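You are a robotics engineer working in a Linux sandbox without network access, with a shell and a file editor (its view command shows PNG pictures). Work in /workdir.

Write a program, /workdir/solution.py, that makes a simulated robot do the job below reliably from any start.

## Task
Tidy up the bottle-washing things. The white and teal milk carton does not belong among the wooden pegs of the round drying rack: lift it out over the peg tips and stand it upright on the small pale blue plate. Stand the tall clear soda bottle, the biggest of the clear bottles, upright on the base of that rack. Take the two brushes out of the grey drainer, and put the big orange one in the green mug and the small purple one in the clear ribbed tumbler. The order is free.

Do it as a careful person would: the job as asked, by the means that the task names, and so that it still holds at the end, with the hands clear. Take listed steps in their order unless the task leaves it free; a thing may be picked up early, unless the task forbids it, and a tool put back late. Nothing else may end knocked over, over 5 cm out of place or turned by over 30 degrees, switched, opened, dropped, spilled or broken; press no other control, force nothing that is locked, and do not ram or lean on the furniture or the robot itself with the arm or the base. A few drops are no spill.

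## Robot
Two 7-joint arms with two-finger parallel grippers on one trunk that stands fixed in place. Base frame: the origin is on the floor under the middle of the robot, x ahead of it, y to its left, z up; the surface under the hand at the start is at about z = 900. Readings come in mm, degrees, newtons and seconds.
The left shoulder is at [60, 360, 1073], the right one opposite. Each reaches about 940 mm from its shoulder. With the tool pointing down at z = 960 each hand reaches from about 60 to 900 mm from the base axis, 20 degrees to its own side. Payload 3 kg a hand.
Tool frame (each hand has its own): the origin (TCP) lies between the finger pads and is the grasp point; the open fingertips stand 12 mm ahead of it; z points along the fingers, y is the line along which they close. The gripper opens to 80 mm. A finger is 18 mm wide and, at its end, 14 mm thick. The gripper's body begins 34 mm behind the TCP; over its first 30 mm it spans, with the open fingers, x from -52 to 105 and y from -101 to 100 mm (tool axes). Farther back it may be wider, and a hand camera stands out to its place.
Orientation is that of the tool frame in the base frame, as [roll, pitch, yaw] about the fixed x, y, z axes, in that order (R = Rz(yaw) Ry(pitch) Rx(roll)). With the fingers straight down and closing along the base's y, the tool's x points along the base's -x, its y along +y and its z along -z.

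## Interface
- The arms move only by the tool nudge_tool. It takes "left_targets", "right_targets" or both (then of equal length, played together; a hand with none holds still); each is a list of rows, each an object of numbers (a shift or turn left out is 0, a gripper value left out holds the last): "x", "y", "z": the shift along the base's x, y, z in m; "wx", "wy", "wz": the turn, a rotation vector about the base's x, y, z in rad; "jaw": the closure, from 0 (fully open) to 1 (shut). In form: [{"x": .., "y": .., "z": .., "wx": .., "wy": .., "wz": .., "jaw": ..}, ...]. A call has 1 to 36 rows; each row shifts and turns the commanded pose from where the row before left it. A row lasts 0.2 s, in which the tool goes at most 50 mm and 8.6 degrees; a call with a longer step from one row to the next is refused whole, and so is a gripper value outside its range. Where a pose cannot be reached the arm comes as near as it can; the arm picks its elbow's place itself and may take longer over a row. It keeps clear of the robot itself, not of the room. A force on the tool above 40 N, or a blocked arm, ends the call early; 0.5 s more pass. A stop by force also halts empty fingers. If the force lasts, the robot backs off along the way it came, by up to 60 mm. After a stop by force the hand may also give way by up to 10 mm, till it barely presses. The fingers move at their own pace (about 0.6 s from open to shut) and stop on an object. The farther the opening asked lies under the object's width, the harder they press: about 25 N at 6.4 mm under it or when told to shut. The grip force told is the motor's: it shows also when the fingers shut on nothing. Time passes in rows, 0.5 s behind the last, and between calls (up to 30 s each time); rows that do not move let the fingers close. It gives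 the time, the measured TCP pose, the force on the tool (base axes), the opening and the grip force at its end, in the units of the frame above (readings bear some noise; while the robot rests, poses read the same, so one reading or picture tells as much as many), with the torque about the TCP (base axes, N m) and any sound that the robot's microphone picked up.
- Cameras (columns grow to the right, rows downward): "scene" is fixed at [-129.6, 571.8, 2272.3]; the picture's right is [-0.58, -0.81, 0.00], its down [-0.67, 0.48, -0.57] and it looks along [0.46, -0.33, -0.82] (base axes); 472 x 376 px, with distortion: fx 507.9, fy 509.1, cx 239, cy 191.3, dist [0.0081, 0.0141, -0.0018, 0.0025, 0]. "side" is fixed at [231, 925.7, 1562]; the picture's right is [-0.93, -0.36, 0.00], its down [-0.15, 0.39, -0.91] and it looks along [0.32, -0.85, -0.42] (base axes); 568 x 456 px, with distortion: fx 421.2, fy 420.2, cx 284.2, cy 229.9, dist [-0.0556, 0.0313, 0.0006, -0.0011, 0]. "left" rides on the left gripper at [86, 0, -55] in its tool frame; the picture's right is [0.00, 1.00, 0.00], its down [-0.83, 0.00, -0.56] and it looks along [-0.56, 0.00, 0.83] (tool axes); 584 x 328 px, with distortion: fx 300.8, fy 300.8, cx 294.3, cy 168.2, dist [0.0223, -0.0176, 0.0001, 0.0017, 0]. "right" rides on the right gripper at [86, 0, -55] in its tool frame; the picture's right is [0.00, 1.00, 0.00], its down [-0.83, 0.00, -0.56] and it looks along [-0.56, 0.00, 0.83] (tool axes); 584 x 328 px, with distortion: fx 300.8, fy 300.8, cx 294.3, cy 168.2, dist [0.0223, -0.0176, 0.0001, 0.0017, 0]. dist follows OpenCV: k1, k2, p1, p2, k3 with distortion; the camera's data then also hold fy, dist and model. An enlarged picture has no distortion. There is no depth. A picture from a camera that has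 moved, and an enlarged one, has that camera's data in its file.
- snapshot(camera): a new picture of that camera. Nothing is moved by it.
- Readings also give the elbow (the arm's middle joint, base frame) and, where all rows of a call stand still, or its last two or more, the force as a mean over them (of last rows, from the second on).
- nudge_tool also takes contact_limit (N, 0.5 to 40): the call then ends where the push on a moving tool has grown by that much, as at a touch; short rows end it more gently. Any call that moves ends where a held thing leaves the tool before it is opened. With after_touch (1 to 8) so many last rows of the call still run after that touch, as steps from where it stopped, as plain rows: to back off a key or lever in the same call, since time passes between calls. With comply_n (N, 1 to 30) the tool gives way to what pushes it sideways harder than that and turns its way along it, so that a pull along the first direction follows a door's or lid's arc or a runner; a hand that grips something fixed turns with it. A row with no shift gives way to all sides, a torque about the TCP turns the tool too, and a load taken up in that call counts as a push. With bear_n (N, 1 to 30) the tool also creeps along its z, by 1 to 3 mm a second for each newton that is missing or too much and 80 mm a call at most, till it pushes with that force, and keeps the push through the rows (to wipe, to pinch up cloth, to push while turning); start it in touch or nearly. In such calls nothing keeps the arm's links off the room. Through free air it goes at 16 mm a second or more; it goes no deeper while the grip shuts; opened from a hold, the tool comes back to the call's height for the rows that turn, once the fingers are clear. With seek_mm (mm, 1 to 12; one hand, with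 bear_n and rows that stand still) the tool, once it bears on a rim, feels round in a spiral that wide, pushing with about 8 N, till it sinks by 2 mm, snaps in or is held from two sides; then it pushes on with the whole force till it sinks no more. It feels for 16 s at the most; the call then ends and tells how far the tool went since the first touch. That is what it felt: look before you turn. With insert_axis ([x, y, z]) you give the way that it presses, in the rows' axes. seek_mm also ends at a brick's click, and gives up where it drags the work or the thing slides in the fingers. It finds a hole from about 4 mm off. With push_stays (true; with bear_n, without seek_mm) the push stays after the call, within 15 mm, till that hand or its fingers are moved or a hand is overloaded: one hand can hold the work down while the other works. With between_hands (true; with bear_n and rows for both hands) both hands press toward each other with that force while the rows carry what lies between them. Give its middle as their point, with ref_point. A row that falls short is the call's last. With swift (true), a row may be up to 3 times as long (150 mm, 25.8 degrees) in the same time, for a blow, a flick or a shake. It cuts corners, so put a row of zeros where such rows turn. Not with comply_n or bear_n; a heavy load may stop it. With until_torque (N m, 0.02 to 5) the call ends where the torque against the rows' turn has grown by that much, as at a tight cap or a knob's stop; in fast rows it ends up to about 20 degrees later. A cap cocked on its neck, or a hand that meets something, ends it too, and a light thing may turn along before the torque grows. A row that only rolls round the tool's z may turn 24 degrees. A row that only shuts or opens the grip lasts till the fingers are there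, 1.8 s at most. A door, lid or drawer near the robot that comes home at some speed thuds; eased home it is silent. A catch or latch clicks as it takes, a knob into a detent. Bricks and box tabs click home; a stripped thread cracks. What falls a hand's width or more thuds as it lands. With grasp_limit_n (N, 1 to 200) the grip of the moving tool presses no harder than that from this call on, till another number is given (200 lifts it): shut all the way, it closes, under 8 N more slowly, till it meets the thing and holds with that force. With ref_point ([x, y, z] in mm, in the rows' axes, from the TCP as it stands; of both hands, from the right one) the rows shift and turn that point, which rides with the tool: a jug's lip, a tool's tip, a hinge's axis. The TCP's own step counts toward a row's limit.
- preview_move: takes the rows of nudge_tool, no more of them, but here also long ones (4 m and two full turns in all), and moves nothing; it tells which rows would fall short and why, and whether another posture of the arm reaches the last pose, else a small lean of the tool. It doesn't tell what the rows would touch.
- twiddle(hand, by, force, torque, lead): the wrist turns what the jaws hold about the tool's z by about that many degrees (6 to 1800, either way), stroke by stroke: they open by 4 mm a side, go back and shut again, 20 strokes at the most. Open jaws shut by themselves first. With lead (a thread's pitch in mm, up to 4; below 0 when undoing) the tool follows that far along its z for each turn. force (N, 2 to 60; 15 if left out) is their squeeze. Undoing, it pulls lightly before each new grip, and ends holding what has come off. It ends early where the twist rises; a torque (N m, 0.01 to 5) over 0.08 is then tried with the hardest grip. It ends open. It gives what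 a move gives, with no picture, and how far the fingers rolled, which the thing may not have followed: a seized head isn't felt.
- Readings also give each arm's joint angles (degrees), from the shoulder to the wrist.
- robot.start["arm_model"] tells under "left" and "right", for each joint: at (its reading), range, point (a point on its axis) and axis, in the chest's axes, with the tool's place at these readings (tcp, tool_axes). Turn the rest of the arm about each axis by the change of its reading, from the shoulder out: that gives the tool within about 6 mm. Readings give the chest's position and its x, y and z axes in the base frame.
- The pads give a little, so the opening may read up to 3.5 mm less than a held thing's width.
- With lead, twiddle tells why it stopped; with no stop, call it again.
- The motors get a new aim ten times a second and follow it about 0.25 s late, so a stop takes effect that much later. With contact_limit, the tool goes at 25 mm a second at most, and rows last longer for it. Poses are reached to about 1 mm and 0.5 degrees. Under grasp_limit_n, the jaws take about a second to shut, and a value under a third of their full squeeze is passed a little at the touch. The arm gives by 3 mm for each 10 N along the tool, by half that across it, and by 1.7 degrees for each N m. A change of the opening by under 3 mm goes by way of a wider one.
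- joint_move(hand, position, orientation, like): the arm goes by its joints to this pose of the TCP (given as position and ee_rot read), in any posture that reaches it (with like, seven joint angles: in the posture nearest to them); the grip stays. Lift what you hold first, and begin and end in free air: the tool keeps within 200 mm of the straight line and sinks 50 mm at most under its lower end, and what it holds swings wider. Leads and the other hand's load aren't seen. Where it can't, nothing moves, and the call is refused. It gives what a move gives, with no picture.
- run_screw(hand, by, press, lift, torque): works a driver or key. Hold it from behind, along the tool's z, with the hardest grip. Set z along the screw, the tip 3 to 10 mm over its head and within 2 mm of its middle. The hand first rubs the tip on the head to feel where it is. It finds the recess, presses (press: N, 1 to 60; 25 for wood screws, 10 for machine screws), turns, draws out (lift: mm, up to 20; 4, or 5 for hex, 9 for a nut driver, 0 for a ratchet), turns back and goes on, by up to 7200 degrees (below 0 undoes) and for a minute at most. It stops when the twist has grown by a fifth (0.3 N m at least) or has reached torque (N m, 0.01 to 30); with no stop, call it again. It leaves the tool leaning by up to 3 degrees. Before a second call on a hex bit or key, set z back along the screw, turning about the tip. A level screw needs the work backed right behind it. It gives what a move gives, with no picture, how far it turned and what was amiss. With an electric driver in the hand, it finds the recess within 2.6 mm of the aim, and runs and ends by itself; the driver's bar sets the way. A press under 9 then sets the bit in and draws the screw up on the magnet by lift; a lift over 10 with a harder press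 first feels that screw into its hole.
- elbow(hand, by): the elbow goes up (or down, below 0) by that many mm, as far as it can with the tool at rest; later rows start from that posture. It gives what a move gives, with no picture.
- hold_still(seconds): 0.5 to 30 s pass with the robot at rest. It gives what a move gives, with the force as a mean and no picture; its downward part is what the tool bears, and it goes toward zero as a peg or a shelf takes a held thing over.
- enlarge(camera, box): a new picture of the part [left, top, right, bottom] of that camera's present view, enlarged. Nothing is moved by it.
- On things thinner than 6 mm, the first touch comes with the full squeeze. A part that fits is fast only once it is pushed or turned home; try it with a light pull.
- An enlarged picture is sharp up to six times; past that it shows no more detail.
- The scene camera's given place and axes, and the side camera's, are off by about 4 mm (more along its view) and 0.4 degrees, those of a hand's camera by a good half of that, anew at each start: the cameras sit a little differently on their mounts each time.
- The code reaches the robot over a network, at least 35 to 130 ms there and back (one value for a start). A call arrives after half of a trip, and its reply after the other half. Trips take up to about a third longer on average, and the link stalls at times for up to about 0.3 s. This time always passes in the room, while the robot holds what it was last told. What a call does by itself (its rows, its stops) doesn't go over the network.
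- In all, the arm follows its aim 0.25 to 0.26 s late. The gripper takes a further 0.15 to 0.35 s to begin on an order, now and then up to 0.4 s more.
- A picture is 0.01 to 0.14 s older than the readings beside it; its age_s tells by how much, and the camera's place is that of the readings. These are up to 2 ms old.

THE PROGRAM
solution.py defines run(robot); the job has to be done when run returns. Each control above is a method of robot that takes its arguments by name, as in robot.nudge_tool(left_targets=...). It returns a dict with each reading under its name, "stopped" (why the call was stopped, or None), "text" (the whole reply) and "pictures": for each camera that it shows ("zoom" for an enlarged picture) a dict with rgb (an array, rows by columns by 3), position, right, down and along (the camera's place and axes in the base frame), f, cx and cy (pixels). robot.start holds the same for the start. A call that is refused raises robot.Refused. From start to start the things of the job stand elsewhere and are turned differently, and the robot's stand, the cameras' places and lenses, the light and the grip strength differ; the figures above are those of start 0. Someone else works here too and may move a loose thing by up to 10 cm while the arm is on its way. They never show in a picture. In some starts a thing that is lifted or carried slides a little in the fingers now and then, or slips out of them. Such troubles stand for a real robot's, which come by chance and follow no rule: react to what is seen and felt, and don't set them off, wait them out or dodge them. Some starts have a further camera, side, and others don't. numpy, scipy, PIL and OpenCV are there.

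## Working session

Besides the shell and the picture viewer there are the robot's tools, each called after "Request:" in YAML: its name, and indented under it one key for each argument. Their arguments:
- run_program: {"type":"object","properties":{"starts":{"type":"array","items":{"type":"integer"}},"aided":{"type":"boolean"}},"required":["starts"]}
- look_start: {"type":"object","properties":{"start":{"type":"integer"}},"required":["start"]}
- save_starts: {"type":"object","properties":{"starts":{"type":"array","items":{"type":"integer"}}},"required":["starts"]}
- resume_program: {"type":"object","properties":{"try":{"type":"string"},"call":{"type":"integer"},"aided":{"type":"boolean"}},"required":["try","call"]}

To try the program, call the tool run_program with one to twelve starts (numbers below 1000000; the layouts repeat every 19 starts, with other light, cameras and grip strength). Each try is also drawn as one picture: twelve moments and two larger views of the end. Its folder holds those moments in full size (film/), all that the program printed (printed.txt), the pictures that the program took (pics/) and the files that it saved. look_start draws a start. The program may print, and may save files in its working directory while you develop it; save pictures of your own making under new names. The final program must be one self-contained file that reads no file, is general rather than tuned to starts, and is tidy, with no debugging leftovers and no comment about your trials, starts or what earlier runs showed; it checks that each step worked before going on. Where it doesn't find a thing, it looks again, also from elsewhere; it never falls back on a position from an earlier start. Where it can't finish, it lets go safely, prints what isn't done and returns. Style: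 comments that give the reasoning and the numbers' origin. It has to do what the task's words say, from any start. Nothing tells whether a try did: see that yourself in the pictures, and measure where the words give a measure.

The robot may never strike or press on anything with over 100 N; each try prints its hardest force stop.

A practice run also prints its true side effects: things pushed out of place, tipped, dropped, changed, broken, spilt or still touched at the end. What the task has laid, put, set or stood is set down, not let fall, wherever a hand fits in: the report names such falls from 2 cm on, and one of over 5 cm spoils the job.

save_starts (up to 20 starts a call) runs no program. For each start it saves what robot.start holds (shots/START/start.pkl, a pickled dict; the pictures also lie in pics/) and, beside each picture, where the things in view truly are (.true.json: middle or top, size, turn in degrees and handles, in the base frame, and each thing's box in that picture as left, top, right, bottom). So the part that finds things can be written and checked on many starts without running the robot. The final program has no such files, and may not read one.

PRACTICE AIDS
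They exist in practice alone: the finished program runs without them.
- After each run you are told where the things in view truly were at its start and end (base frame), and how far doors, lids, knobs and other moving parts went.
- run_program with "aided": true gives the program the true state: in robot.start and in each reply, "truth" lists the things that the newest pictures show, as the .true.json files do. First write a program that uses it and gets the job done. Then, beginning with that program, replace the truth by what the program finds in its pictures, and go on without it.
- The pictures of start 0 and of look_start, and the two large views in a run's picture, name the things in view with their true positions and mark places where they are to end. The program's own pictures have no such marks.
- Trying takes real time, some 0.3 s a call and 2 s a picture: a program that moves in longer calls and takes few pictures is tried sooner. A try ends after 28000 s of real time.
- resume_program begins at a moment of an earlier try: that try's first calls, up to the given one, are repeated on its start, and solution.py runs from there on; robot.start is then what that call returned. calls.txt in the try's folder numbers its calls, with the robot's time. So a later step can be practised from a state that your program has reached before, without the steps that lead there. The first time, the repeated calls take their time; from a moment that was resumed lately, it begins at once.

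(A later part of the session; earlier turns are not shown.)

```bash
cd /workdir && cat mk.sh && cat src/p0_head.py src/p3_move.py
```

```text
cd /workdir; if [ "$1" = final ]; then cat src/p[0-4]*.py > solution.py; else cat src/p[0-4]*.py dev_wrap.py > solution.py; fi; python -c "import ast;ast.parse(open('solution.py').read())"; wc -l solution.py
"""Tidy up the bottle-washing things.

The orange brush goes into the green mug, the purple brush into the tumbler, the milk carton from
the drying rack onto the plate, and the soda bottle onto the rack's base.

Every thing is found by matching its measured shape to the pictures of the hand cameras. One hand
works while the other watches from the side. Grasps, set-downs and paths are picked from many
candidates by the room they leave. After each step the result is looked at, and a step that did
not work is begun again from wherever the thing now is.

Lengths are in mm and angles in degrees. A pose is a 4 x 4 matrix in the base frame, and most
functions take a stack of poses as well as a single one.
"""
import itertools

import cv2
import numpy as np
from scipy.optimize import least_squares
from scipy.spatial import KDTree
from scipy.spatial.transform import Rotation

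COUNTER = 900.0  # height of the work surface, from the robot's description
SINK = COUNTER - 163  # the floor of the basin
CABINET, CABINET_DEPTH = COUNTER + 589, 312.0  # the lower edge of the cabinets on the wall
DRAINER_RIM = 130.0  # above the counter
OVER_RIM = 22.0  # room left under a load where it passes over a rim or the peg tips
FAR = 2000.0
UP = np.array([0.0, 0.0, 1.0])
FLAT = np.array([1.0, 1.0, 0.0])


# ---------------------------------------------------------------------------------- geometry

def unit(v):
    v = np.asarray(v, float)
    return v / np.maximum(np.linalg.norm(v, axis=-1, keepdims=True), 1e-9)


def vectors(x, y, z):
    return np.stack(np.broadcast_arrays(x, y, z), -1)


def direction(heading, dip=0.0):
    """The unit vector with that compass heading (0 is ahead), dipping below the horizontal."""
    heading, dip = np.radians(heading), np.radians(dip)
    return vectors(np.cos(heading) * np.cos(dip), np.sin(heading) * np.cos(dip), -np.sin(dip))


def heading_of(v):
    return np.degrees(np.arctan2(v[..., 1], v[..., 0]))


def angle_between(a, b):
    return np.degrees(np.arccos(np.clip(np.sum(unit(a) * unit(b), -1), -1, 1)))


def flat_distance(a, b):
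    return np.linalg.norm((a - b) * FLAT, axis=-1)


def pose_of(position, rotation=np.eye(3)):
    position = np.asarray(position, float)
    pose = np.zeros(np.broadcast_shapes(position.shape[:-1], rotation.shape[:-2]) + (4, 4))
    pose[..., :3, :3], pose[..., :3, 3], pose[..., 3, 3] = rotation, position, 1
    return pose


def place(pose):
    return pose[..., :3, 3]


def axis(pose, index=2):
    return pose[..., :3, index]


def tilt(pose):
    return angle_between(axis(pose), UP)


def shifted(pose, by):
    return pose_of(place(pose) + by, pose[..., :3, :3])


def turn(about, degrees=1.0):
    """Rotation matrices about unit vectors; with degrees left out, from rotation vectors."""
    vector = np.asarray(about, float) * np.asarray(degrees, float)[..., None]
    matrix = Rotation.from_rotvec(vector.reshape(-1, 3), degrees=True).as_matrix()
    return matrix.reshape(vector.shape[:-1] + (3, 3))


def turn_between(start, end):
    """The rotation vector (base axes, degrees) that leads from one pose to another."""
    matrix = end[..., :3, :3] @ np.swapaxes(start[..., :3, :3], -1, -2)
    vector = Rotation.from_matrix(matrix.reshape(-1, 3, 3)).as_rotvec(degrees=True)
    return vector.reshape(matrix.shape[:-1])


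def frame(z, towards_x):
    """The rotation with that z axis whose x axis lies as near as it can to towards_x."""
    z = unit(z)
    y = unit(np.cross(z, towards_x))
    return np.stack(np.broadcast_arrays(np.cross(y, z), y, z), -1)


def between(start, end, share):
    share = np.asarray(share, float)[..., None]
    return pose_of(place(start) + (place(end) - place(start)) * share,
                   turn(turn_between(start, end) * share) @ start[..., :3, :3])


def transform(pose, points):
    return points @ np.swapaxes(pose[..., :3, :3], -1, -2) + place(pose)[..., None, :]


def combinations(*choices):
    """One flat array for each argument; together they run through all combinations."""
    return np.array(list(itertools.product(*choices)), float).T



# ------------------------------------------------------------------------------------ moving

class Trouble(Exception):
    """A step has not gone as planned."""


class NoWay(Trouble):
    """A hand has no free way to where it should go, and has stayed where it was."""


# The hand camera in the tool frame, from the robot's description: x right, y down, z along.
CAMERA = pose_of([86, 0, -55], frame([-0.562, 0, 0.827], [0, 1, 0]))
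# Balls (x, y, z, radius in the tool frame) that cover the palm, the camera and the last links.
HAND_BALLS = np.array([(0, y, -61, 28) for y in (-75, -38, 0, 38, 75)]
                      + [(0, -70, -85, 30), (0, 70, -85, 30), (-36, 0, -62, 24), (92, 0, -66, 26),
                         (50, 0, -90, 22), (0, 0, -125, 48), (0, 0, -175, 52), (0, 0, -225, 60)])


def backed(poses, distance):
    return shifted(poses, -axis(poses) * distance)


def separation(a, b):
    """How far two tool poses are apart; a degree counts as 2 mm."""
    return (np.linalg.norm(place(a) - place(b), axis=-1)
            + 2 * np.linalg.norm(turn_between(a, b), axis=-1))


class Hand:
    def __init__(self, robot, name, room):
        self.robot, self.name, self.room = robot, name, room
        self.reading = robot.start
        self.side = 1 if name == "left" else -1
        self.shoulder = np.add(robot.start["chest position"],
                               robot.start["arm_model"][name]["point"][0])
        # High in front of its shoulder, a hand is clear of the room and of the other arm.
        self.home = pose_of(self.shoulder + [290, 70 * self.side, 300], frame(-UP, [-1, 0, 0]))
        self.other = None
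        self.white = None  # the camera's colour cast, from its first picture of the counter
        self.mount = np.eye(4)
        self.load, self.hold = None, np.eye(4)  # the thing held, and its pose in the tool frame
        self.refuges = None  # the load's, as they were when it was taken
        self.shunned = []  # tool poses that have led to trouble

    @property
    def pose(self):
        rotation = Rotation.from_euler("xyz", self.read("ee_rot"), degrees=True)
        return pose_of(self.read("position"), rotation.as_matrix())

    def read(self, what):
        return self.reading[f"{self.name}_{what}"]

    def arm(self, poses):
        """Wrist and elbow, with the elbow up, and the cost of the posture. Sizes are those of
        the arm model: the wrist is 207 mm behind the TCP and 88 mm off the tool's axis, the
        upper arm is 327 mm long and the forearm 393."""
        behind = place(poses) - 207 * axis(poses)
        leftward = unit(np.cross(UP, behind - self.shoulder))
        easy_x = unit(np.cross(leftward, axis(poses)))
        wrist = behind + 88 * easy_x
        reach = np.linalg.norm(wrist - self.shoulder, axis=-1)
        out = unit(wrist - self.shoulder)
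        along = np.clip((reach ** 2 + 327 ** 2 - 393 ** 2) / (2 * reach), -327, 327)[..., None]
        elbow = self.shoulder + along * out + np.sqrt(327 ** 2 - along ** 2) * np.cross(out, leftward)
        forearm = unit(wrist - elbow)
        # About the angles of the last two joints, which end at -33 and 179, and at -209 and 119.
        bend = np.degrees(np.arctan2(-np.sum(forearm * easy_x, -1), np.sum(forearm * axis(poses), -1)))
        roll = self.side * np.degrees(np.arctan2(np.sum(easy_x * axis(poses, 1), -1),
                                                 np.sum(easy_x * axis(poses, 0), -1)))
        sideways = 90 - angle_between(axis(poses), leftward)
        beyond = ((reach < 260) | (reach > 700) | (bend < 0) | (bend > 165)
                  | (roll > 105) | (roll < -165) | (flat_distance(behind, self.shoulder) < 130))
        cost = (HIT * beyond + 0.3 * ((reach - 470) / 220) ** 4 + 0.3 * ((bend - 80) / 75) ** 4
                + 0.15 * (roll / 90) ** 2 + 0.3 * (sideways / 45) ** 2)
        return wrist, elbow, cost

    def solids(self):
        """This arm, as an obstacle to the other one and to its view."""
        pose = self.pose
        wrist, elbow, _ = self.arm(pose)
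        forearm = pose_of(elbow, frame(wrist - elbow, UP))
        return [Solid(backed(pose, 105), 71, half=(35, 101)), Solid(backed(pose, 265), 165, 55),
                Solid(backed(pose @ CAMERA, 35), 35, 25), Solid(backed(forearm, 60), 513, 65)]

    def cramp(self, poses, solids, opening=80.0, finger_margin=25.0):
        """How cramped the arm is with its tool at each of the poses."""
        wrist, elbow, _ = self.arm(poses)
        fingers = [(0, side * (opening / 2 + out), z, radius) for side in (1, -1)
                   for out, z, radius in ((6, 3, 9), (8, -11, 10), (12, -25, 13))]
        balls = np.vstack([fingers, HAND_BALLS])
        forearm = np.stack([wrist + (elbow - wrist) * share for share in (0, 0.25, 0.5, 1)], -2)
        centres = np.concatenate([transform(poses, balls[:, :3]), forearm], -2)
        radii = np.r_[balls[:, 3], 65, 60, 60, 70]
        margins = np.where(np.arange(len(radii)) < len(fingers), finger_margin, 25.0)
        return (crowding(centres, radii, margins, solids + self.room.ground())
                + crowding(centres, radii + 35, 60.0, self.other.solids()))

    def cost(self, poses, *surroundings):
        return self.arm(poses)[2] + self.cramp(poses, *surroundings)

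    def shunning(self, poses):
        """A cost that makes a second attempt differ from a failed one."""
        return sum(np.exp(-(separation(poses, pose) / 80) ** 2) for pose in self.shunned)

    def sweep(self, start, end, shares):
        """Tool poses on the way. A load turns about its foot, so that the foot does not dip."""
        return between(start @ self.hold, end @ self.hold, shares) @ np.linalg.inv(self.hold)

    def path(self, stops, stride):
        poses = [self.pose]
        for stop in stops:
            degrees = np.linalg.norm(turn_between(poses[-1], stop))
            way = (np.linalg.norm(place(stop @ self.hold) - place(poses[-1] @ self.hold))
                   + np.radians(degrees) * np.linalg.norm(place(self.hold)))
            count = int(max(way / stride, degrees / 8)) + 1  # a row may turn by 8.6 degrees
            poses.extend(self.sweep(poses[-1], stop, np.arange(1, count + 1) / count))
        return np.array(poses)

    def rows(self, poses):
        steps = np.hstack([np.diff(place(poses), axis=0) / 1000,
                           np.radians(turn_between(poses[:-1], poses[1:]))])
        return {f"{self.name}_targets": [dict(zip(("x", "y", "z", "wx", "wy", "wz"), step))
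                                         for step in steps.tolist()]}

    def reaches(self, *stops):
        poses = self.path(stops, 45)
        rows = self.rows(poses[np.unique(np.linspace(0, len(poses) - 1, 37).astype(int))])
        return f"{self.name} hand would fall short" not in self.robot.preview_move(**rows)

    def move(self, *stops, stride=30.0, touch=None):
        """Go straight from stop to stop. With touch (N), end at a contact and tell of it."""
        # The last stop comes twice, to let the arm settle before its pose is read.
        poses = self.path(stops + stops[-1:], min(stride, 5.0) if touch else stride)
        options = {"contact_limit": touch} if touch else {}
        for first in range(0, len(poses) - 1, 36):
            self.reading = self.robot.nudge_tool(**self.rows(poses[first:first + 37]), **options)
            self.check_load()
            if self.reading["stopped"] and "left the tool" in self.reading["stopped"]:
                return self.move(stops[-1], stride=stride, touch=touch)  # late news of a loss
            if self.reading["stopped"] and not touch:
                raise Trouble(f"the {self.name} arm was stopped: {self.reading['stopped']}")
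            if self.reading["stopped"]:
                return True
        return False

    def way_to(self, end):
        """The stops of the best of many ways that draw up or back and then cross, if one is free."""
        solids = self.room.solids(without=[self.load])
        back, up, share = combinations([0, 60, 130, 220], [0, 50, 120, 220],
                                       [0, 0.25, 0.5] if self.load else [0])
        ahead = np.outer(share, (place(end) - place(self.pose)) * FLAT)
        outs = shifted(self.pose, vectors(-back, 0, up) + ahead)
        ins = shifted(end, vectors(-back, 0, up)[share == 0])

        def cramp(poses):
            cost = self.cramp(poses, solids)
            if self.load:
                cost += crowding(transform(poses @ self.hold, self.load.hull()), 5, 25.0,
                                 solids + self.room.pitfalls())
            return cost

        def leg(start, stop):
            poses = self.sweep(start[..., None, :, :], stop[..., None, :, :], np.linspace(0.04, 1, 20))
            cramps = cramp(poses)
            # 50 mm of a cramped way count as much as a cramped pose, and so do 500 mm of any way.
            cost = (cramps + self.arm(poses)[2]).mean(-1) / 50 + 1 / 500
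            return separation(start, stop) * cost + np.where(cramps.max(-1) < limit, 0, np.inf)

        # No way may touch more than its two ends do already.
        limit = cramp(np.array([self.pose, end])).max() + HIT
        costs = leg(self.pose, outs[:, None]) + leg(outs[:, None], ins) + leg(ins, end)
        for i, j in zip(*np.unravel_index(np.argsort(costs, axis=None)[:4], costs.shape)):
            if costs[i, j] < np.inf and self.reaches(outs[i], ins[j], end):
                return outs[i], ins[j], end
        return None

    def travel(self, end):
        way = self.way_to(end)
        if not way:
            raise NoWay(f"the {self.name} hand has no free way")
        self.move(*way, stride=30.0 if self.load else 45.0)

    def go_home(self):
        if separation(self.pose, self.home) > 20:
            self.travel(self.home)
        # The elbow drifts aside as the arm works; at home there is room to put it up again.
        if flat_distance(self.read("elbow"), self.arm(self.pose)[1]) > 90:
            self.reading = self.robot.elbow(hand=self.name, by=300)

    def open(self, opening=80.0):
        self.reading = self.robot.nudge_tool(**{f"{self.name}_targets": [{"jaw": 1 - opening / 80}]})

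    def confirm(self, thing):
        """Just before a grasp, make sure from close by that the thing has not been moved."""
        nearby = shifted(thing.pose, grid([-40, -40], [41, 41], 4) * FLAT)
        pose, quality = best_match(thing.top_marks, [self.photograph()], nearby, freedoms(3, 3))
        off = place(pose) - place(thing.pose)
        if quality >= thing.least_score and np.linalg.norm(off) < 22:
            thing.pose = shifted(thing.pose, off / 2)  # each estimate is good to about 3 mm
        # If it has been found again right where it was missed, it is merely hidden from here.
        elif thing.missed_at is None or flat_distance(thing.missed_at, thing.middle()) > 15:
            thing.missed_at = thing.middle()
            raise Trouble(f"the {thing.name} is no longer where it was seen")

    def seize(self, thing, grip):
        """From before a thing, go up to it and take hold of it."""
        grasp = thing.pose @ grip
        self.open(thing.opening)
        self.move(backed(grasp, 60))
        # Beside a lying brush the fingertips feel for the ground and then leave it again by a
        # third of the brush's thickness, or they would pinch up a cloth that it lies on.
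        on_ground = isinstance(thing, Brush) and thing.lies()
        deeper, stride, touch, leeway = (10, 2, 2, 14) if on_ground else (0, 5, 4, 9)
        if self.move(shifted(grasp, -deeper * UP), stride=stride, touch=touch):
            if separation(self.pose, grasp) > leeway:
                raise Trouble(f"the fingers met something on the way to the {thing.name}")
            if on_ground:
                self.move(shifted(self.pose, UP * thing.width / 3))
        self.open(0.0)
        self.load, self.refuges = thing, thing.refuges()
        self.hold = np.linalg.inv(self.pose) @ thing.pose
        if on_ground:  # it has swung square to the pads
            skew = (heading_of(axis(self.pose, 1)) - heading_of(axis(thing.pose))) % 180 - 90
            self.hold = pose_of(np.zeros(3), turn(UP @ self.pose[:3, :3], skew)) @ self.hold
        self.check_load()
        if abs(self.read("gripper_width") - thing.width) > 9:
            raise Trouble(f"what the fingers hold is not as wide as the {thing.name}")

    def settle(self):
        """The plate's well is hardly wider than the carton's diagonal. A small circle at the
        first touch eases a corner off the well's slope, so that the carton can sink on."""
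        for radius in (5, 3):
            start = self.pose
            self.move(*shifted(start, direction(range(0, 361, 45)) * radius), start, stride=3)
            self.move(shifted(start, -8 * UP), stride=2, touch=3)

    def let_go(self):
        self.open(self.load.opening)
        self.load, self.hold = None, np.eye(4)

    def put_aside(self):
        """Set the load down at the best refuge that there is a way to, or else right below."""
        poses, costs, rise = self.refuges
        ends = poses @ np.linalg.inv(self.hold)
        costs = (costs + self.cost(ends, self.room.solids(without=[self.load]), self.load.opening, 8.0)
                 + separation(ends, self.pose) / 1000)
        down = shifted(self.pose, UP * (place(ends[0]) - place(self.pose)))
        for _ in range(4):
            end = ends[costs.argmin()]
            way = self.way_to(shifted(end, UP * rise))
            if way:
                self.move(*way)
                down = end
                break
            costs += HIT * (separation(ends, end) < 120)
        self.move(shifted(down, -12 * UP), touch=3)
        self.let_go()

    def withdraw(self):
        """Go home with empty fingers."""
        if self.load:
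            self.put_aside()
        # Backing along the fingers is the one way that cannot drag what stands between them.
        clear = backed(self.pose, 80)
        if place(self.pose)[2] < COUNTER + 300 and self.cost(clear, self.room.fixtures()) < HIT:
            self.move(clear, stride=15)
        self.go_home()
        if self.read("gripper_width") < 75:
            self.open()

    def carry(self, end):
        """Travel with a load. The carton and the bottle change their height over free counter
        just beside the rack. So they are low for most of the way, and have the best chance to
        land on their foot should they slip."""
        load, rack = self.load, self.room.rack
        foot, goal = place(load.pose), place(end @ self.hold)
        if abs(goal[2] - foot[2]) > 100 and not isinstance(load, Brush) and not load.lies():
            spots = place(rack.pose) + direction(range(0, 360, 10)) * (rack.radius + load.radius + 30)
            balls = spots[:, None] + np.outer([0, load.height / 2], UP)
            costs = ((flat_distance(spots, foot) + flat_distance(spots, goal)) / 100
                     + crowding(balls, load.radius, 25.0, self.room.solids(without=[load])))
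            beside = shifted(self.pose, (spots[costs.argmin()] - foot) * FLAT)
            self.travel(beside)
            self.travel(shifted(beside, (goal - foot) * UP))
        self.travel(end)

    def measure_hold(self, views):
        """See how the load sits now. Between flat pads it can only slide and swing in their plane."""
        thing, tool = self.load, self.pose
        x, z, swing = combinations(np.arange(-24, 25, 4), np.arange(-24, 25, 4), np.arange(-60, 61, 3))
        poses = tool @ pose_of(vectors(x, 0, z), turn([0, 1, 0], swing)) @ self.hold
        poses = np.concatenate(poses @ spins(180)[:, None])  # front and back are easily mixed up
        freedom = (freedoms(3, 1, 3, 0.3, 2, 0.3).reshape(-1, 2, 3) @ tool[:3, :3].T).reshape(-1, 6)

        def doubt(tried):
            """Mostly it has not slid, so that is believed unless the views clearly say otherwise."""
            return np.clip(np.linalg.norm(place(tried) - place(thing.pose), axis=1) - 12, 0, 25) / 400

        pose, quality = best_match(thing.marks, views, poses, freedom,
                                   np.linalg.norm(place(self.hold)), doubt=doubt)
        if quality >= 0.6 * thing.least_score:  # the hand hides much of it
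            self.hold, thing.pose = np.linalg.inv(tool) @ pose, pose

    def check_load(self):
        """Follow the load; fingers that have shut to under a third of its width have lost it."""
        if self.load and self.read("gripper_width") < self.load.width / 3:
            foot = (place(self.load.pose) + place(self.pose @ self.hold)) / 2
            lost, self.load, self.hold = self.load, None, np.eye(4)
            lost.pose = pose_of(foot * FLAT + COUNTER * UP, lost.pose[:3, :3])
            raise Trouble(f"the {lost.name} is not between the fingers")
        if self.load:
            self.load.pose = self.pose @ self.hold

    def photograph(self, centre=None, radius=0.0):
        """A view from the hand's camera, enlarged to a ball of the room where that gains much."""
        lens = self.robot.start["pictures"][self.name]
        size = np.array(lens["rgb"].shape[1::-1])
        if centre is not None:
            ray = transform(np.linalg.inv(self.pose @ CAMERA), centre[None])[0]
            half = lens["f"] * radius / max(ray[2], 1) * size / size[1]
            if half[1] < 0.45 * size[1]:
                middle = np.clip(lens["f"] * ray[:2] / ray[2] + [lens["cx"], lens["cy"]],
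                                 half, size - half)
                box = np.r_[middle - half, middle + half].astype(int).tolist()
                reply = self.robot.enlarge(camera=self.name, box=box)
                return View(reply["pictures"]["zoom"], self.white, self.mount)
        reply = self.robot.snapshot(camera=self.name)
        view = View(reply["pictures"][self.name], self.white, self.mount)
        self.white = view.white
        return view

    def aim(self, things, other_eyes):
        """Go where the camera has a free view of the things, from another side than other eyes."""
        landmarks = np.vstack([thing.landmarks() for thing in things])
        centre = landmarks.mean(0)
        heading, dip, distance = combinations(np.arange(-120, 121, 12), [25, 35, 45, 55, 65],
                                              [330, 430, 550, 700, 850])
        sights = direction(heading, dip)
        eyes = centre - sights * distance[:, None]
        poses = looking(eyes, sights)
        # A hand that only looks stays above all that may stand about, and well off the cabinets.
        costs = (self.cost(poses, self.room.solids()) + self.shunning(poses)
                 + HIT * (place(poses)[:, 2] < COUNTER + 330)
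                 + self.cramp(shifted(poses, [40, 0, 40]), self.room.fixtures())
                 + (distance / 900) ** 2 + 0.2 * ((dip - 42) / 20) ** 2
                 + separation(poses, self.home) / 2000)
        for eye in other_eyes:
            # Views that are under 20 degrees apart tell little of depth.
            costs += np.interp(angle_between(sights, centre - eye), [0, 20, 35, 60], [3, 0.9, 0.6, 0])
        lines = landmarks + (eyes[:, None, None] - landmarks) * np.linspace(0.05, 1, 20)[:, None, None]
        hidden = np.zeros((len(eyes), len(landmarks)), bool)
        for solid in self.room.solids(without=things) + self.room.ground() + self.other.solids():
            if solid.weight == 1 and solid.radius + solid.half[0] > 10:
                hidden |= (solid.distance(lines) < 8).any(1)
        costs += 2 * hidden.mean(1)
        for _ in range(6):
            best = poses[costs.argmin()]
            way = self.way_to(best)
            if way:
                return self.move(*way, stride=45.0)
            costs += HIT * (separation(poses, best) < 120)


def looking(eyes, sights):
    """The tool poses that put the camera, hanging under the hand, on these lines of sight."""
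    return pose_of(eyes, frame(sights, np.cross(UP, sights))) @ np.linalg.inv(CAMERA)
```

```bash
cd /workdir && cat src/p4_job.py
```

```text
# --------------------------------------------------------------------------------------- job

# Hand, camera place, heading and dip of the survey pictures. The places are near the trunk and as
# high as the hands start. Between them the pictures show all of the counter within reach twice.
SURVEY = [("left", (190, 200, 1440), 0, 62), ("right", (190, -260, 1440), -5, 62),
          ("right", (190, -460, 1440), 5, 62), ("left", (370, 170, 1340), 0, 40),
          ("left", (350, 400, 1370), -10, 42), ("right", (350, -180, 1380), 15, 42),
          ("left", (290, 460, 1440), 0, 66)]
# These add the other headings, dips and distances that it takes to tell how the cameras sit.
ASKANCE = [("left", (380, 300, 1280), 45, 35), ("right", (380, -300, 1280), -45, 35),
           ("left", (380, 120, 1280), -55, 35), ("left", (380, 250, 1280), 0, 22),
           ("right", (380, -120, 1280), 55, 35), ("right", (380, -250, 1280), 0, 22)]
STRAY = 130.0  # a thing is sought this far round its last place: someone may move it by 100 mm
STAND_OFF = 70.0  # the hand waits this far before a grasp while the thing is looked at again


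class Job:
    def __init__(self, robot):
        self.room = Room()
        left, right = self.hands = [Hand(robot, name, self.room) for name in ("left", "right")]
        left.other, right.other = right, left
        self.overview = []

    def photograph(self, plan, busy=None):
        free = {hand.name: hand for hand in self.hands if hand is not busy}
        for hand in free.values():
            hand.go_home()
        views = []
        for name, eye, heading, dip in plan:
            if name in free:
                free[name].travel(looking(np.array(eye, float), direction(heading, dip)))
                views.append(free[name].photograph())
        return views

    def guess(self, thing):
        """Take the best match in the survey pictures as the place to look for a thing."""
        pose, _ = thing.search(self.overview, [170, -720], [self.room.wall - 25, 800])
        thing.pose = thing.pose if pose is None else pose
        for view in self.overview:
            view.drop_maps()  # they take up 25 MB a view

    def get_bearings(self):
        self.overview = self.photograph(SURVEY)
        wall = wall_distance(self.overview)
        self.room.wall, self.room.sink = wall, sink_edge(self.overview, wall)
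        views = self.overview + self.photograph(ASKANCE)
        cameras = [int(name == "right") for name, *_ in SURVEY + ASKANCE]
        self.hands[0].mount, self.hands[1].mount = camera_mounts(views, cameras)
        for view, camera in zip(views, cameras):
            view.remount(self.hands[camera].mount)
        for thing in self.room.things:
            self.guess(thing)

    def look(self, thing, busy, stray):
        """Look at a thing's last place from two sides; tell whether it was seen near there.

        A busy hand, which holds a load over the thing, stays there, and its hold is measured too.
        """
        centre = thing.landmarks().mean(0)
        radius = np.ptp(thing.landmarks()[:, 2]) / 2 + stray
        views, load_views, viewpoints = [], [], []
        for hand in [busy.other] * 2 if busy else self.hands:
            hand.aim([thing, busy.load] if busy else [thing], [view.eye for view in views])
            viewpoints.append((hand, hand.pose))
            views.append(hand.photograph(centre, radius))
            if busy:
                load_views.append(hand.photograph(busy.load.middle(), busy.load.height / 2 + 40))
        if busy:
            busy.other.go_home()
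            busy.measure_hold(load_views + [busy.photograph()])
        pose, quality = thing.search(views, centre - stray, centre + stray)
        if pose is None or not thing.convinces(pose, quality):
            for hand, viewpoint in viewpoints:
                hand.shunned.append(viewpoint)
            return False
        if busy and flat_distance(place(pose), place(thing.pose)) < 8 + thing.radius / 8:
            # The goal has not moved, and the earlier view of it, with no load in the way, is truer.
            pose = shifted(pose, (place(thing.pose) - place(pose)) * 0.65)
        thing.pose = pose
        return True

    def find(self, thing, busy=None):
        """Look where it was, then from other sides, then all over the counter, place by place."""
        thing.not_at = []
        for attempt in range(6):
            if attempt == 2:
                self.overview = self.photograph(SURVEY, busy)
            if attempt >= 3 and thing.pose is not None:
                thing.not_at.append(thing.landmarks().mean(0))
            if attempt >= 2:
                self.guess(thing)
            if thing.pose is not None and self.look(thing, busy, STRAY * (2 if attempt == 1 else 1)):
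                return
        thing.pose = None
        raise Trouble(f"the {thing.name} is not to be seen")

    def end_costs(self, hand, thing, grips):
        """Tool poses for letting go (end poses by grips), the rise above them, and their costs."""
        ends, costs = thing.end_poses()
        tools = ends[:, None] @ grips
        rise = UP * (COUNTER + thing.goal.height + OVER_RIM - place(ends[0])[2])
        solids = self.room.solids(without=[thing])
        return tools, rise, (costs[:, None] + hand.shunning(tools)
                             + hand.cost(tools, solids, thing.opening, 8.0)
                             + hand.cost(shifted(tools, rise), solids))

    def choose_grasp(self, thing):
        """The hand and grasp that leave most room, both for taking a thing and setting it down."""
        grips, grip_costs = thing.grips()
        grasps, grasp_costs = thing.grasps(grips)
        # The fingertips stand 12 mm ahead of the TCP, their corners 15.
        too_low = self.room.ground_level(place(grasps)) + 15 - place(grasps)[..., 2]
        grasps = shifted(grasps, np.maximum(too_low, 0)[..., None] * UP)
        solids = self.room.solids(without=[thing])
        options = []
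        for hand in self.hands:
            end_costs = self.end_costs(hand, thing, grips)[2].min(0)
            if isinstance(thing, Brush) and thing.lies():
                end_costs = np.minimum(end_costs, HIT)  # it can be laid elsewhere and taken anew
            stages = np.array([
                hand.cost(grasps, solids, thing.opening, 8.0),
                hand.cost(shifted(grasps, UP * thing.lift()), solids, thing.width, 8.0),
                hand.cost(backed(grasps, STAND_OFF), solids, thing.opening, 8.0)])
            costs = grip_costs + grasp_costs + stages.sum(0) + end_costs + 2 * hand.shunning(grasps)
            costs[stages.max(0) > HIT] = np.inf
            best = np.unravel_index(costs.argmin(), costs.shape)
            options.append((costs[best], hand, grasps[best]))
        cost, hand, grasp = min(options, key=lambda option: option[0])
        if cost == np.inf:
            raise Trouble(f"there is no room to take hold of the {thing.name}")
        return hand, grasp

    def take(self, thing):
        """Pick a thing up; gives the hand that holds it."""
        self.withdraw()
        hand, grasp = self.choose_grasp(thing)
        grip = np.linalg.inv(thing.pose) @ grasp
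        try:
            hand.travel(backed(grasp, STAND_OFF))
            hand.confirm(thing)
            hand.seize(thing, grip)
            hand.move(shifted(hand.pose, UP * thing.lift()), stride=15)
        except Trouble:
            hand.shunned.append(grasp)
            raise
        return hand

    def lower(self, hand, above, end):
        """Lower the load till it touches, and let go if that is where it should end."""
        hand.move(above, stride=15)
        # Aim 12 mm too low, so that the touch ends the move and not the estimate.
        hand.move(shifted(end, -12 * UP), touch=3)
        if place(hand.pose)[2] > place(end)[2] + 20:
            print(f"The {hand.load.name} met something on its way down.")
            hand.shunned.append(end)
            hand.move(above, stride=15)
            return
        if hand.load is self.room.carton:
            hand.settle()
        hand.let_go()

    def set_down(self, hand):
        """Carry the load over its goal, look at both, correct the aim and put it in."""
        thing, looked = hand.load, False
        for _ in range(7):
            tools, rise, costs = self.end_costs(hand, thing, np.linalg.inv(hand.hold)[None])
            if costs.min() > 3 * HIT:
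                raise Trouble(f"there is no room to set the {thing.name} down as it is held")
            if looked:
                costs += separation(shifted(tools, rise), hand.pose) / 50
            end = tools[costs.argmin(), 0]
            above = shifted(end, rise)
            if looked and separation(above, hand.pose) < 60:
                self.lower(hand, above, end)
                if not hand.load:
                    return
            else:
                try:
                    hand.carry(above)
                except NoWay:
                    hand.shunned.append(end)
                    continue
            self.find(thing.goal, busy=hand)
            looked = True
        raise Trouble(f"the {thing.name} does not go in")

    def withdraw(self):
        """Bring both hands home, after putting down whatever they still hold."""
        for hand in self.hands:
            try:
                hand.withdraw()
            except (Trouble, hand.robot.Refused) as trouble:
                print(f"While withdrawing: {trouble}.")

    def tidy(self, thing):
        """Bring a thing to its goal unless it is there; tell whether it was seen there at last."""
        for attempts_left in (4, 3, 2, 1, 0):
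            try:
                self.find(thing.goal)
                self.find(thing)
                if thing.is_done() or not attempts_left:
                    return thing.is_done()
                if thing.goal is self.room.rack and self.room.carton.in_rack():
                    return False
                self.set_down(self.take(thing))
            except (Trouble, self.hands[0].robot.Refused) as trouble:
                print(f"Trouble with the {thing.name}: {trouble}.")
            self.withdraw()
            if thing.pose is None or thing.goal.pose is None:
                break
        return False


def run(robot):
    job = Job(robot)
    undone = job.room.loads
    try:
        job.get_bearings()
        # The second round shows whether the steps still hold, and mends those that do not.
        for _ in range(2):
            undone = [thing for thing in job.room.loads if not job.tidy(thing)]
    except (Trouble, robot.Refused) as trouble:
        print(f"The counter could not be surveyed: {trouble}.")
    job.withdraw()
    for thing in undone:
        print(f"Not done: the {thing.name} has not come to the {thing.goal.name}.")
    if not undone:
        print("All four things are in their places.")
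```

```bash
cd /workdir && cut -c1-210 runs/030_start310/printed.txt | sed -n 1,200p | grep -v SHORT | head -120
```

```text
    2 n l t3 [ 351  431 1372] p90 h0 F [1 0 0] w 79.9 q [ 14 -39 -14 107  -9 110   0]  
    4 n r t5 [ 349 -431 1373] p90 h0 F [ 0 -1 -1] w 80.2 q [  2 -37  -8 107  -5 109  -6]  
    6 n l t8 [ 268  199 1377] p83 h0 F [0 0 0] w 79.9 q [ 16 -39   8 106   9 118  26]  
    9 n r t10 [ 268 -267 1373] p83 h-4 F [-1  0  0] w 80.2 q [  2 -44   8 109   8 120  16]  
    12 n r t13 [ 268 -451 1375] p83 h4 F [0 0 0] w 80.2 q [  5 -45 -11 109 -10 121 -11]  
    15 n l t15 [ 469  169 1309] p74 h0 F [ 0  0 -1] w 79.9 q [ 12 -26  11 114   0  77  23]  
    18 n l t17 [ 442  382 1336] p76 h-10 F [0 0 0] w 79.9 q [  9 -36  -9 117  -3  85  -8]  
    21 n r t20 [ 444 -153 1349] p75 h14 F [0 0 0] w 80.2 q [ 11 -27  12 108   3  84   8]  
    24 n l t22 [ 366  460 1370] p79 h0 F [1 0 1] w 79.9 q [  4 -27 -13  98  -8 118  -9]  
    27 n l t26 [ 350  429 1373] p89 h0 F [0 0 0] w 79.9 q [  4 -37  -9 107  -6 110  -4]  
    29 n r t29 [ 349 -430 1372] p89 h0 F [0 1 0] w 80.2 q [  3 -38  -9 107  -6 109  -5]  
    31 n l t32 [ 451  370 1257] p68 h44 F [0 0 0] w 79.9 q [ -6 -39   8 132  -9  71  47]  
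    34 n r t35 [ 453 -371 1258] p69 h-44 F [ 0  0 -2] w 80.2 q [ -9 -38  10 131  -8  72  46]  
    37 n l t40 [ 434   38 1258] p69 h-55 F [ 0  0 -1] w 79.9 q [ 32 -23   5 121   9  62 -20]  
    40 n l t43 [ 482  250 1283] p56 h0 F [0 0 0] w 79.9 q [  7 -40   7 136  -4  51  16]  
    43 n r t47 [ 437  -35 1260] p69 h54 F [0 0 0] w 80.2 q [ 30 -23   7 121   9  62 -21]  
    46 n r t50 [ 481 -252 1282] p56 h0 F [0 0 0] w 80.2 q [  5 -40   8 136  -2  50  14]  
  guess 1 drying rack 0.53 err [ 1 -2  0] tilt 0/0 4.3s 
  guess 2 plate 0.79 err [ 0 -1  0] tilt 0/0 4.8s 
  guess 3 mug 0.61 err [ 1 -2  0] tilt 0/0 2.6s 
  guess 4 milk carton 0.56 err [-1 -2  0] tilt 0/0 5.0s 
  guess 5 soda bottle 0.59 err [-1 -2  0] tilt 0/0 2.2s 
  guess 6 tumbler 0.43 err [-1  0  0] tilt 0/0 3.8s 
  guess 7 orange brush 0.44 err [ 3  0 -1] tilt 38/38 6.5s 
  guess 8 purple brush 0.64 err [5 2 0] tilt 37/35 6.5s 
    49 n l t82 [ 519   84 1258] p68 h-23 F [-1  0  0] w 79.9 q [ 17 -17  12 115   1  60   5]  
    52 n r t85 [ 459 -335 1345] p69 h35 F [ 0  0 -1] w 80.2 q [ 18 -36 -13 117   2  80 -29]  
  look 9 mug 0.74 err [ 0 -1  0] tilt 0/0 0.3s 
    55 n l t88 [ 481  320 1386] p69 h0 F [ 0 -1  0] w 79.9 q [  6 -30   0 108  -2  81   5]  
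    58 n r t91 [ 476  -74 1382] p58 h48 F [0 0 0] w 80.2 q [ 29 -23   1 107  10  66 -18]  
  look 10 orange brush 0.59 err [13  2 -1] tilt 39/38 1.6s BAD
    61 n l t95 [ 350  429 1372] p89 h0 F [ 0 -1  0] w 79.9 q [  4 -37  -9 107  -6 110  -4]  
    63 n r t98 [ 352 -433 1371] p89 h0 F [0 0 1] w 80.2 q [  8 -38 -12 107  -7 110  -3]  
    65 n l t103 [ 789  335 1129] p44 h-39 F [ 0  1 -1] w 79.9 q [ 12  14  -9 109  20  11 -70]  
  confirm orange brush 0.62 err [13  2 -1] tilt 39/38 -> err [12  1 -1] tilt 39/38
    67 n l t104 [ 789  335 1129] p44 h-39 F [0 0 0] w 63.8 q [ 12  14  -9 109  20  11 -70]  
    68 n l t105 [ 795  332 1122] p44 h-39 F [0 0 0] w 63.8 q [ 12  15  -9 108  20  11 -70]  
    69 n l t108 [ 838  327 1081] p44 h-39 F [0 1 0] w 63.8 q [  9  25  -6  99  23  10 -72]  
      true bottle brush [ 839  376 1021] -91 38
    70 n l t110 [ 838  326 1081] p44 h-40 F [-1 -1  1] w 18.3 q [  8  25  -5  99  23  10 -72]  
      true bottle brush [ 840  377 1150] -91 39
    71 n l t112 [ 838  326 1210] p44 h-40 F [0 0 0] w 18.1 q [ 14  19 -14  90  17  26 -65]  
      true bottle brush [ 813  -65 1154] -94 23
    73 n l t122 [ 791  -85 1226] p25 h-50 F [-1  0  0] w 18.0 q [ 21  34  12  75 -19   6 -12]  
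    75 n r t125 [ 456 -465 1393] p59 h48 F [1 0 0] w 80.2 q [ 29 -38 -34 105   2  87 -50]  
    79 n r t129 [ 464  -72 1394] p69 h0 F [0 0 0] w 80.2 q [ 16 -16  19  92  -6  85  35]  
    83 n r t132 [ 351 -431 1372] p89 h0 F [0 0 0] w 80.2 q [ 12 -39 -13 107  -9 110  -1]  
  hold 11 orange brush 0.44 before err [ 6 -3 -2] tilt 24/23 after err [ 1 -1  1] tilt 23/23 foot shift [  2   0 -11]
  look 12 mug 0.57 err [-1 -1  0] tilt 0/0 0.4s 
      true bottle brush [ 816  -71 1150] -109 23
    85 n l t136 [ 790  -88 1221] p28 h-65 F [-1  0 -1] w 18.0 q [  2  40  41  74 -12  13 -42]  
      true bottle brush [ 816  -71 1021] -109 24
    86 n l t143 [ 789  -89 1092] p28 h-66 F [1 0 0] w 18.0 q [  3  47  37  82 -15   0 -43] eft hand): the force on the tool changed by as muc 
      true bottle brush [ 814  -71 1014] -100 32
    87 n l t144 [ 789  -88 1092] p28 h-65 F [0 1 0] w 64.1 q [  3  47  37  81 -15   0 -43]  
    88 n l t146 [ 740  -37 1131] p28 h-65 F [0 0 0] w 64.1 q [-11  34  47 100 -14  -3 -42]  
    90 n l t151 [ 350  431 1371] p89 h0 F [0 0 0] w 64.1 q [-132   48  152  106  -22  116   17]  
    91 e l t152 [ 350  430 1371] p89 h0 F [-1 -1  0] w 64.1 q [-159   40  162  107  -12  111    2]  
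    92 n l t154 [ 350  431 1371] p90 h0 F [1 0 0] w 80.1 q [-159   40  162  107  -12  111    2]  
    94 n l t157 [ 523   84 1257] p69 h-24 F [1 0 0] w 80.1 q [-104   20  143  114  -19   62   20]  
    97 n r t160 [ 484 -451 1258] p59 h47 F [-1  0  0] w 80.2 q [ 33 -44 -40 128  -3  67 -50]  
  look 13 mug 0.71 err [0 0 0] tilt 0/0 0.4s 
    100 n l t163 [ 550   79 1284] p59 h-35 F [0 0 1] w 80.1 q [-100   22  137  115  -19   52    7]  
    103 n r t166 [ 553 -259 1282] p59 h36 F [0 0 0] w 80.2 q [ 36 -28 -23 123   1  54 -23]  
  look 14 orange brush 0.65 err [ 1 -1 -1] tilt 32/32 2.1s 
    106 n l t170 [ 507  208 1326] p79 h-24 F [0 0 0] w 80.1 q [-108   27  141  104  -18   87   10]  
    109 n r t173 [ 540 -171 1269] p68 h47 F [ 0  0 -1] w 80.2 q [ 41 -20 -18 116   2  64 -26]  
  look 15 tumbler 0.65 err [ 0 -1  0] tilt 0/0 0.5s 
    112 n l t176 [ 560  352 1268] p69 h0 F [0 0 0] w 80.1 q [-121   34  137  118  -30   69   22]  
    115 n r t179 [ 548   55 1271] p59 h48 F [0 0 0] w 80.2 q [ 46  -2  -7 102   5  49 -11]  
  look 16 purple brush 0.76 err [-3  0  2] tilt 37/35 1.5s 
    118 n l t183 [ 349  431 1372] p89 h0 F [-1 -1  0] w 80.1 q [-131   48  152  106  -23  116   18]  
    119 e l t184 [ 349  430 1372] p89 h0 F [0 0 0] w 80.1 q [-158   40  162  107  -12  111    2]  
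    121 n r t188 [ 347 -427 1374] p89 h0 F [0 0 1] w 80.2 q [ 27 -41 -19 106 -14 112   6]  
    122 e r t189 [ 347 -426 1374] p89 h0 F [0 0 0] w 80.2 q [ 20 -40 -16 107 -11 111   2]  
    124 n l t194 [ 777  323 1100] p45 h-2 F [1 1 0] w 80.1 q [-129  -22  129  106  -24   25    6]  
  confirm purple brush 0.73 err [-3  0  2] tilt 37/35 -> err [-3  0  2] tilt 37/35
    126 n l t195 [ 777  323 1100] p45 h-2 F [-1  0  0] w 52.9 q [-128  -23  129  106  -24   25    6]  
    127 n l t196 [ 782  326 1091] p45 h-2 F [ 0  0 -1] w 52.9 q [-130  -24  129  106  -23   24    5]  
    128 n l t199 [ 815  350 1050] p45 h-2 F [1 0 0] w 52.9 q [-138  -32  135  100  -16   20    1]  
    129 n l t201 [ 815  350 1050] p45 h-2 F [0 0 0] w 5.6 q [-138  -32  135  100  -16   20    1]  
      true teat brush [ 814  392 1119] -90 36
    130 n l t204 [ 814  349 1178] p45 h-2 F [-1  0  0] w 5.6 q [-135  -25  131   92  -13   34   -7]  
      true teat brush [ 781   95 1139] -80 13
    132 n l t211 [ 776  110 1211] p48 h-1 F [ 0 -1 -1] w 5.6 q [-126  -19  140   92   14   30   15]  
    134 n r t214 [ 546  -73 1268] p59 h35 F [ 0  1 -1] w 80.2 q [ 37 -16  -6 118   1  47  -5]  
    138 n r t217 [ 437   26 1382] p68 h12 F [ 0 -1  0] w 80.2 q [ 34  -9  13  88 -10  83  36]  
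    142 n r t221 [ 348 -432 1371] p89 h0 F [-1  0 -1] w 80.2 q [ 25 -41 -20 107 -13 112   5]  
    143 e r t222 [ 349 -432 1371] p89 h0 F [0 0 0] w 80.2 q [ 18 -40 -16 107 -11 111   1]  
  hold 17 purple brush 0.50 before err [-3  1  2] tilt 12/12 after err [ 2 -1 -2] tilt 13/12 foot shift [-6 -1  9]
  look 18 tumbler 0.71 err [-1 -2  0] tilt 0/0 0.5s 
      true teat brush [ 774   95 1142] -79 12
    145 n l t226 [ 774  109 1213] p52 h-1 F [0 0 0] w 5.6 q [-124  -21  138   89   18   37   12]  
      true teat brush [774  95 988] -79 12
    146 n l t233 [ 775  110 1059] p52 h-1 F [0 0 1] w 5.6 q [-126  -29  143  100   33   20    1] eft hand): the force on the tool changed by as muc 
      true teat brush [776 102 986] -78 17
    147 n l t234 [ 774  109 1059] p52 h-1 F [0 0 0] w 53.4 q [-126  -29  142  100   33   20    2]  
    148 n l t236 [ 727  122 1124] p52 h-1 F [0 0 0] w 53.4 q [-112  -17  130  109   22   22    9]  
    150 n l t241 [ 349  431 1370] p89 h0 F [0 0 1] w 53.4 q [-128   49  151  106  -24  117   20]  
    151 e l t242 [ 349  430 1371] p90 h0 F [0 0 0] w 53.4 q [-151   42  159  107  -14  112    7]  
    152 n l t243 [ 349  430 1371] p90 h0 F [0 0 0] w 79.9 q [-151   42  159  107  -15  112    7]  
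    153 e r t244 [ 349 -432 1371] p89 h0 F [0 0 0] w 80.2 q [  6 -38 -11 107  -6 110  -4]  
    155 n l t247 [ 508  208 1325] p79 h-23 F [0 0 0] w 79.9 q [-112   25  144  104  -16   86    8]  
    158 n r t251 [ 541 -170 1268] p69 h48 F [0 0 0] w 80.2 q [ 25 -18  -6 115   8  65 -31]  
  look 19 tumbler 0.57 err [0 0 0] tilt 0/0 0.5s 
    161 n l t253 [ 544  209 1278] p69 h-24 F [0 0 1] w 79.9 q [-114   28  141  116  -20   66    8]  
    164 n r t256 [ 509 -187 1279] p59 h47 F [0 0 0] w 80.2 q [ 26 -29  -7 126  12  55 -34]  
  look 20 purple brush 0.74 err [3 2 2] tilt 17/17 1.5s 
    167 n l t260 [ 233  291 1303] p89 h-35 F [-1  0  1] w 79.9 q [-107   67  163  129  -17  116   22]  
    170 n r t263 [ 330 -125 1261] p79 h72 F [0 0 0] w 80.2 q [ 33 -40   2 130   8  82 -36]  
  look 21 plate 0.79 err [0 0 0] tilt 0/0 0.4s 
    173 n l t267 [ 423   68 1254] p69 h-60 F [0 0 1] w 79.9 q [-83  43 136 124 -29  69   2]  
    176 n r t270 [ 354 -236 1295] p78 h24 F [ 0 -1 -1] w 80.2 q [ 15 -47   4 129   3  86  -5]  
  look 22 milk carton 0.64 err [ 0 -1  0] tilt 0/0 1.5s 
    179 n l t275 [ 347  428 1375] p89 h0 F [1 0 0] w 79.9 q [-119   53  150  104  -27  121   26]  
    180 e l t277 [ 347  428 1375] p89 h0 F [1 0 0] w 79.9 q [-160   40  163  107  -11  111    2]  
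    182 n r t279 [ 351 -428 1370] p89 h0 F [0 0 1] w 80.2 q [  5 -37  -9 107  -6 109  -4]  
    184 n r t283 [ 527 -140 1162] p74 h-37 F [-1  1  0] w 80.2 q [  0 -13  27 120  -8  65  67]  
  confirm milk carton 0.74 err [ 0 -1  0] tilt 0/0 -> err [-1 -1  0] tilt 0/0
    186 n r t285 [ 527 -140 1162] p74 h-37 F [ 0 -1  0] w 74.0 q [  0 -13  27 120  -8  65  67]  
```

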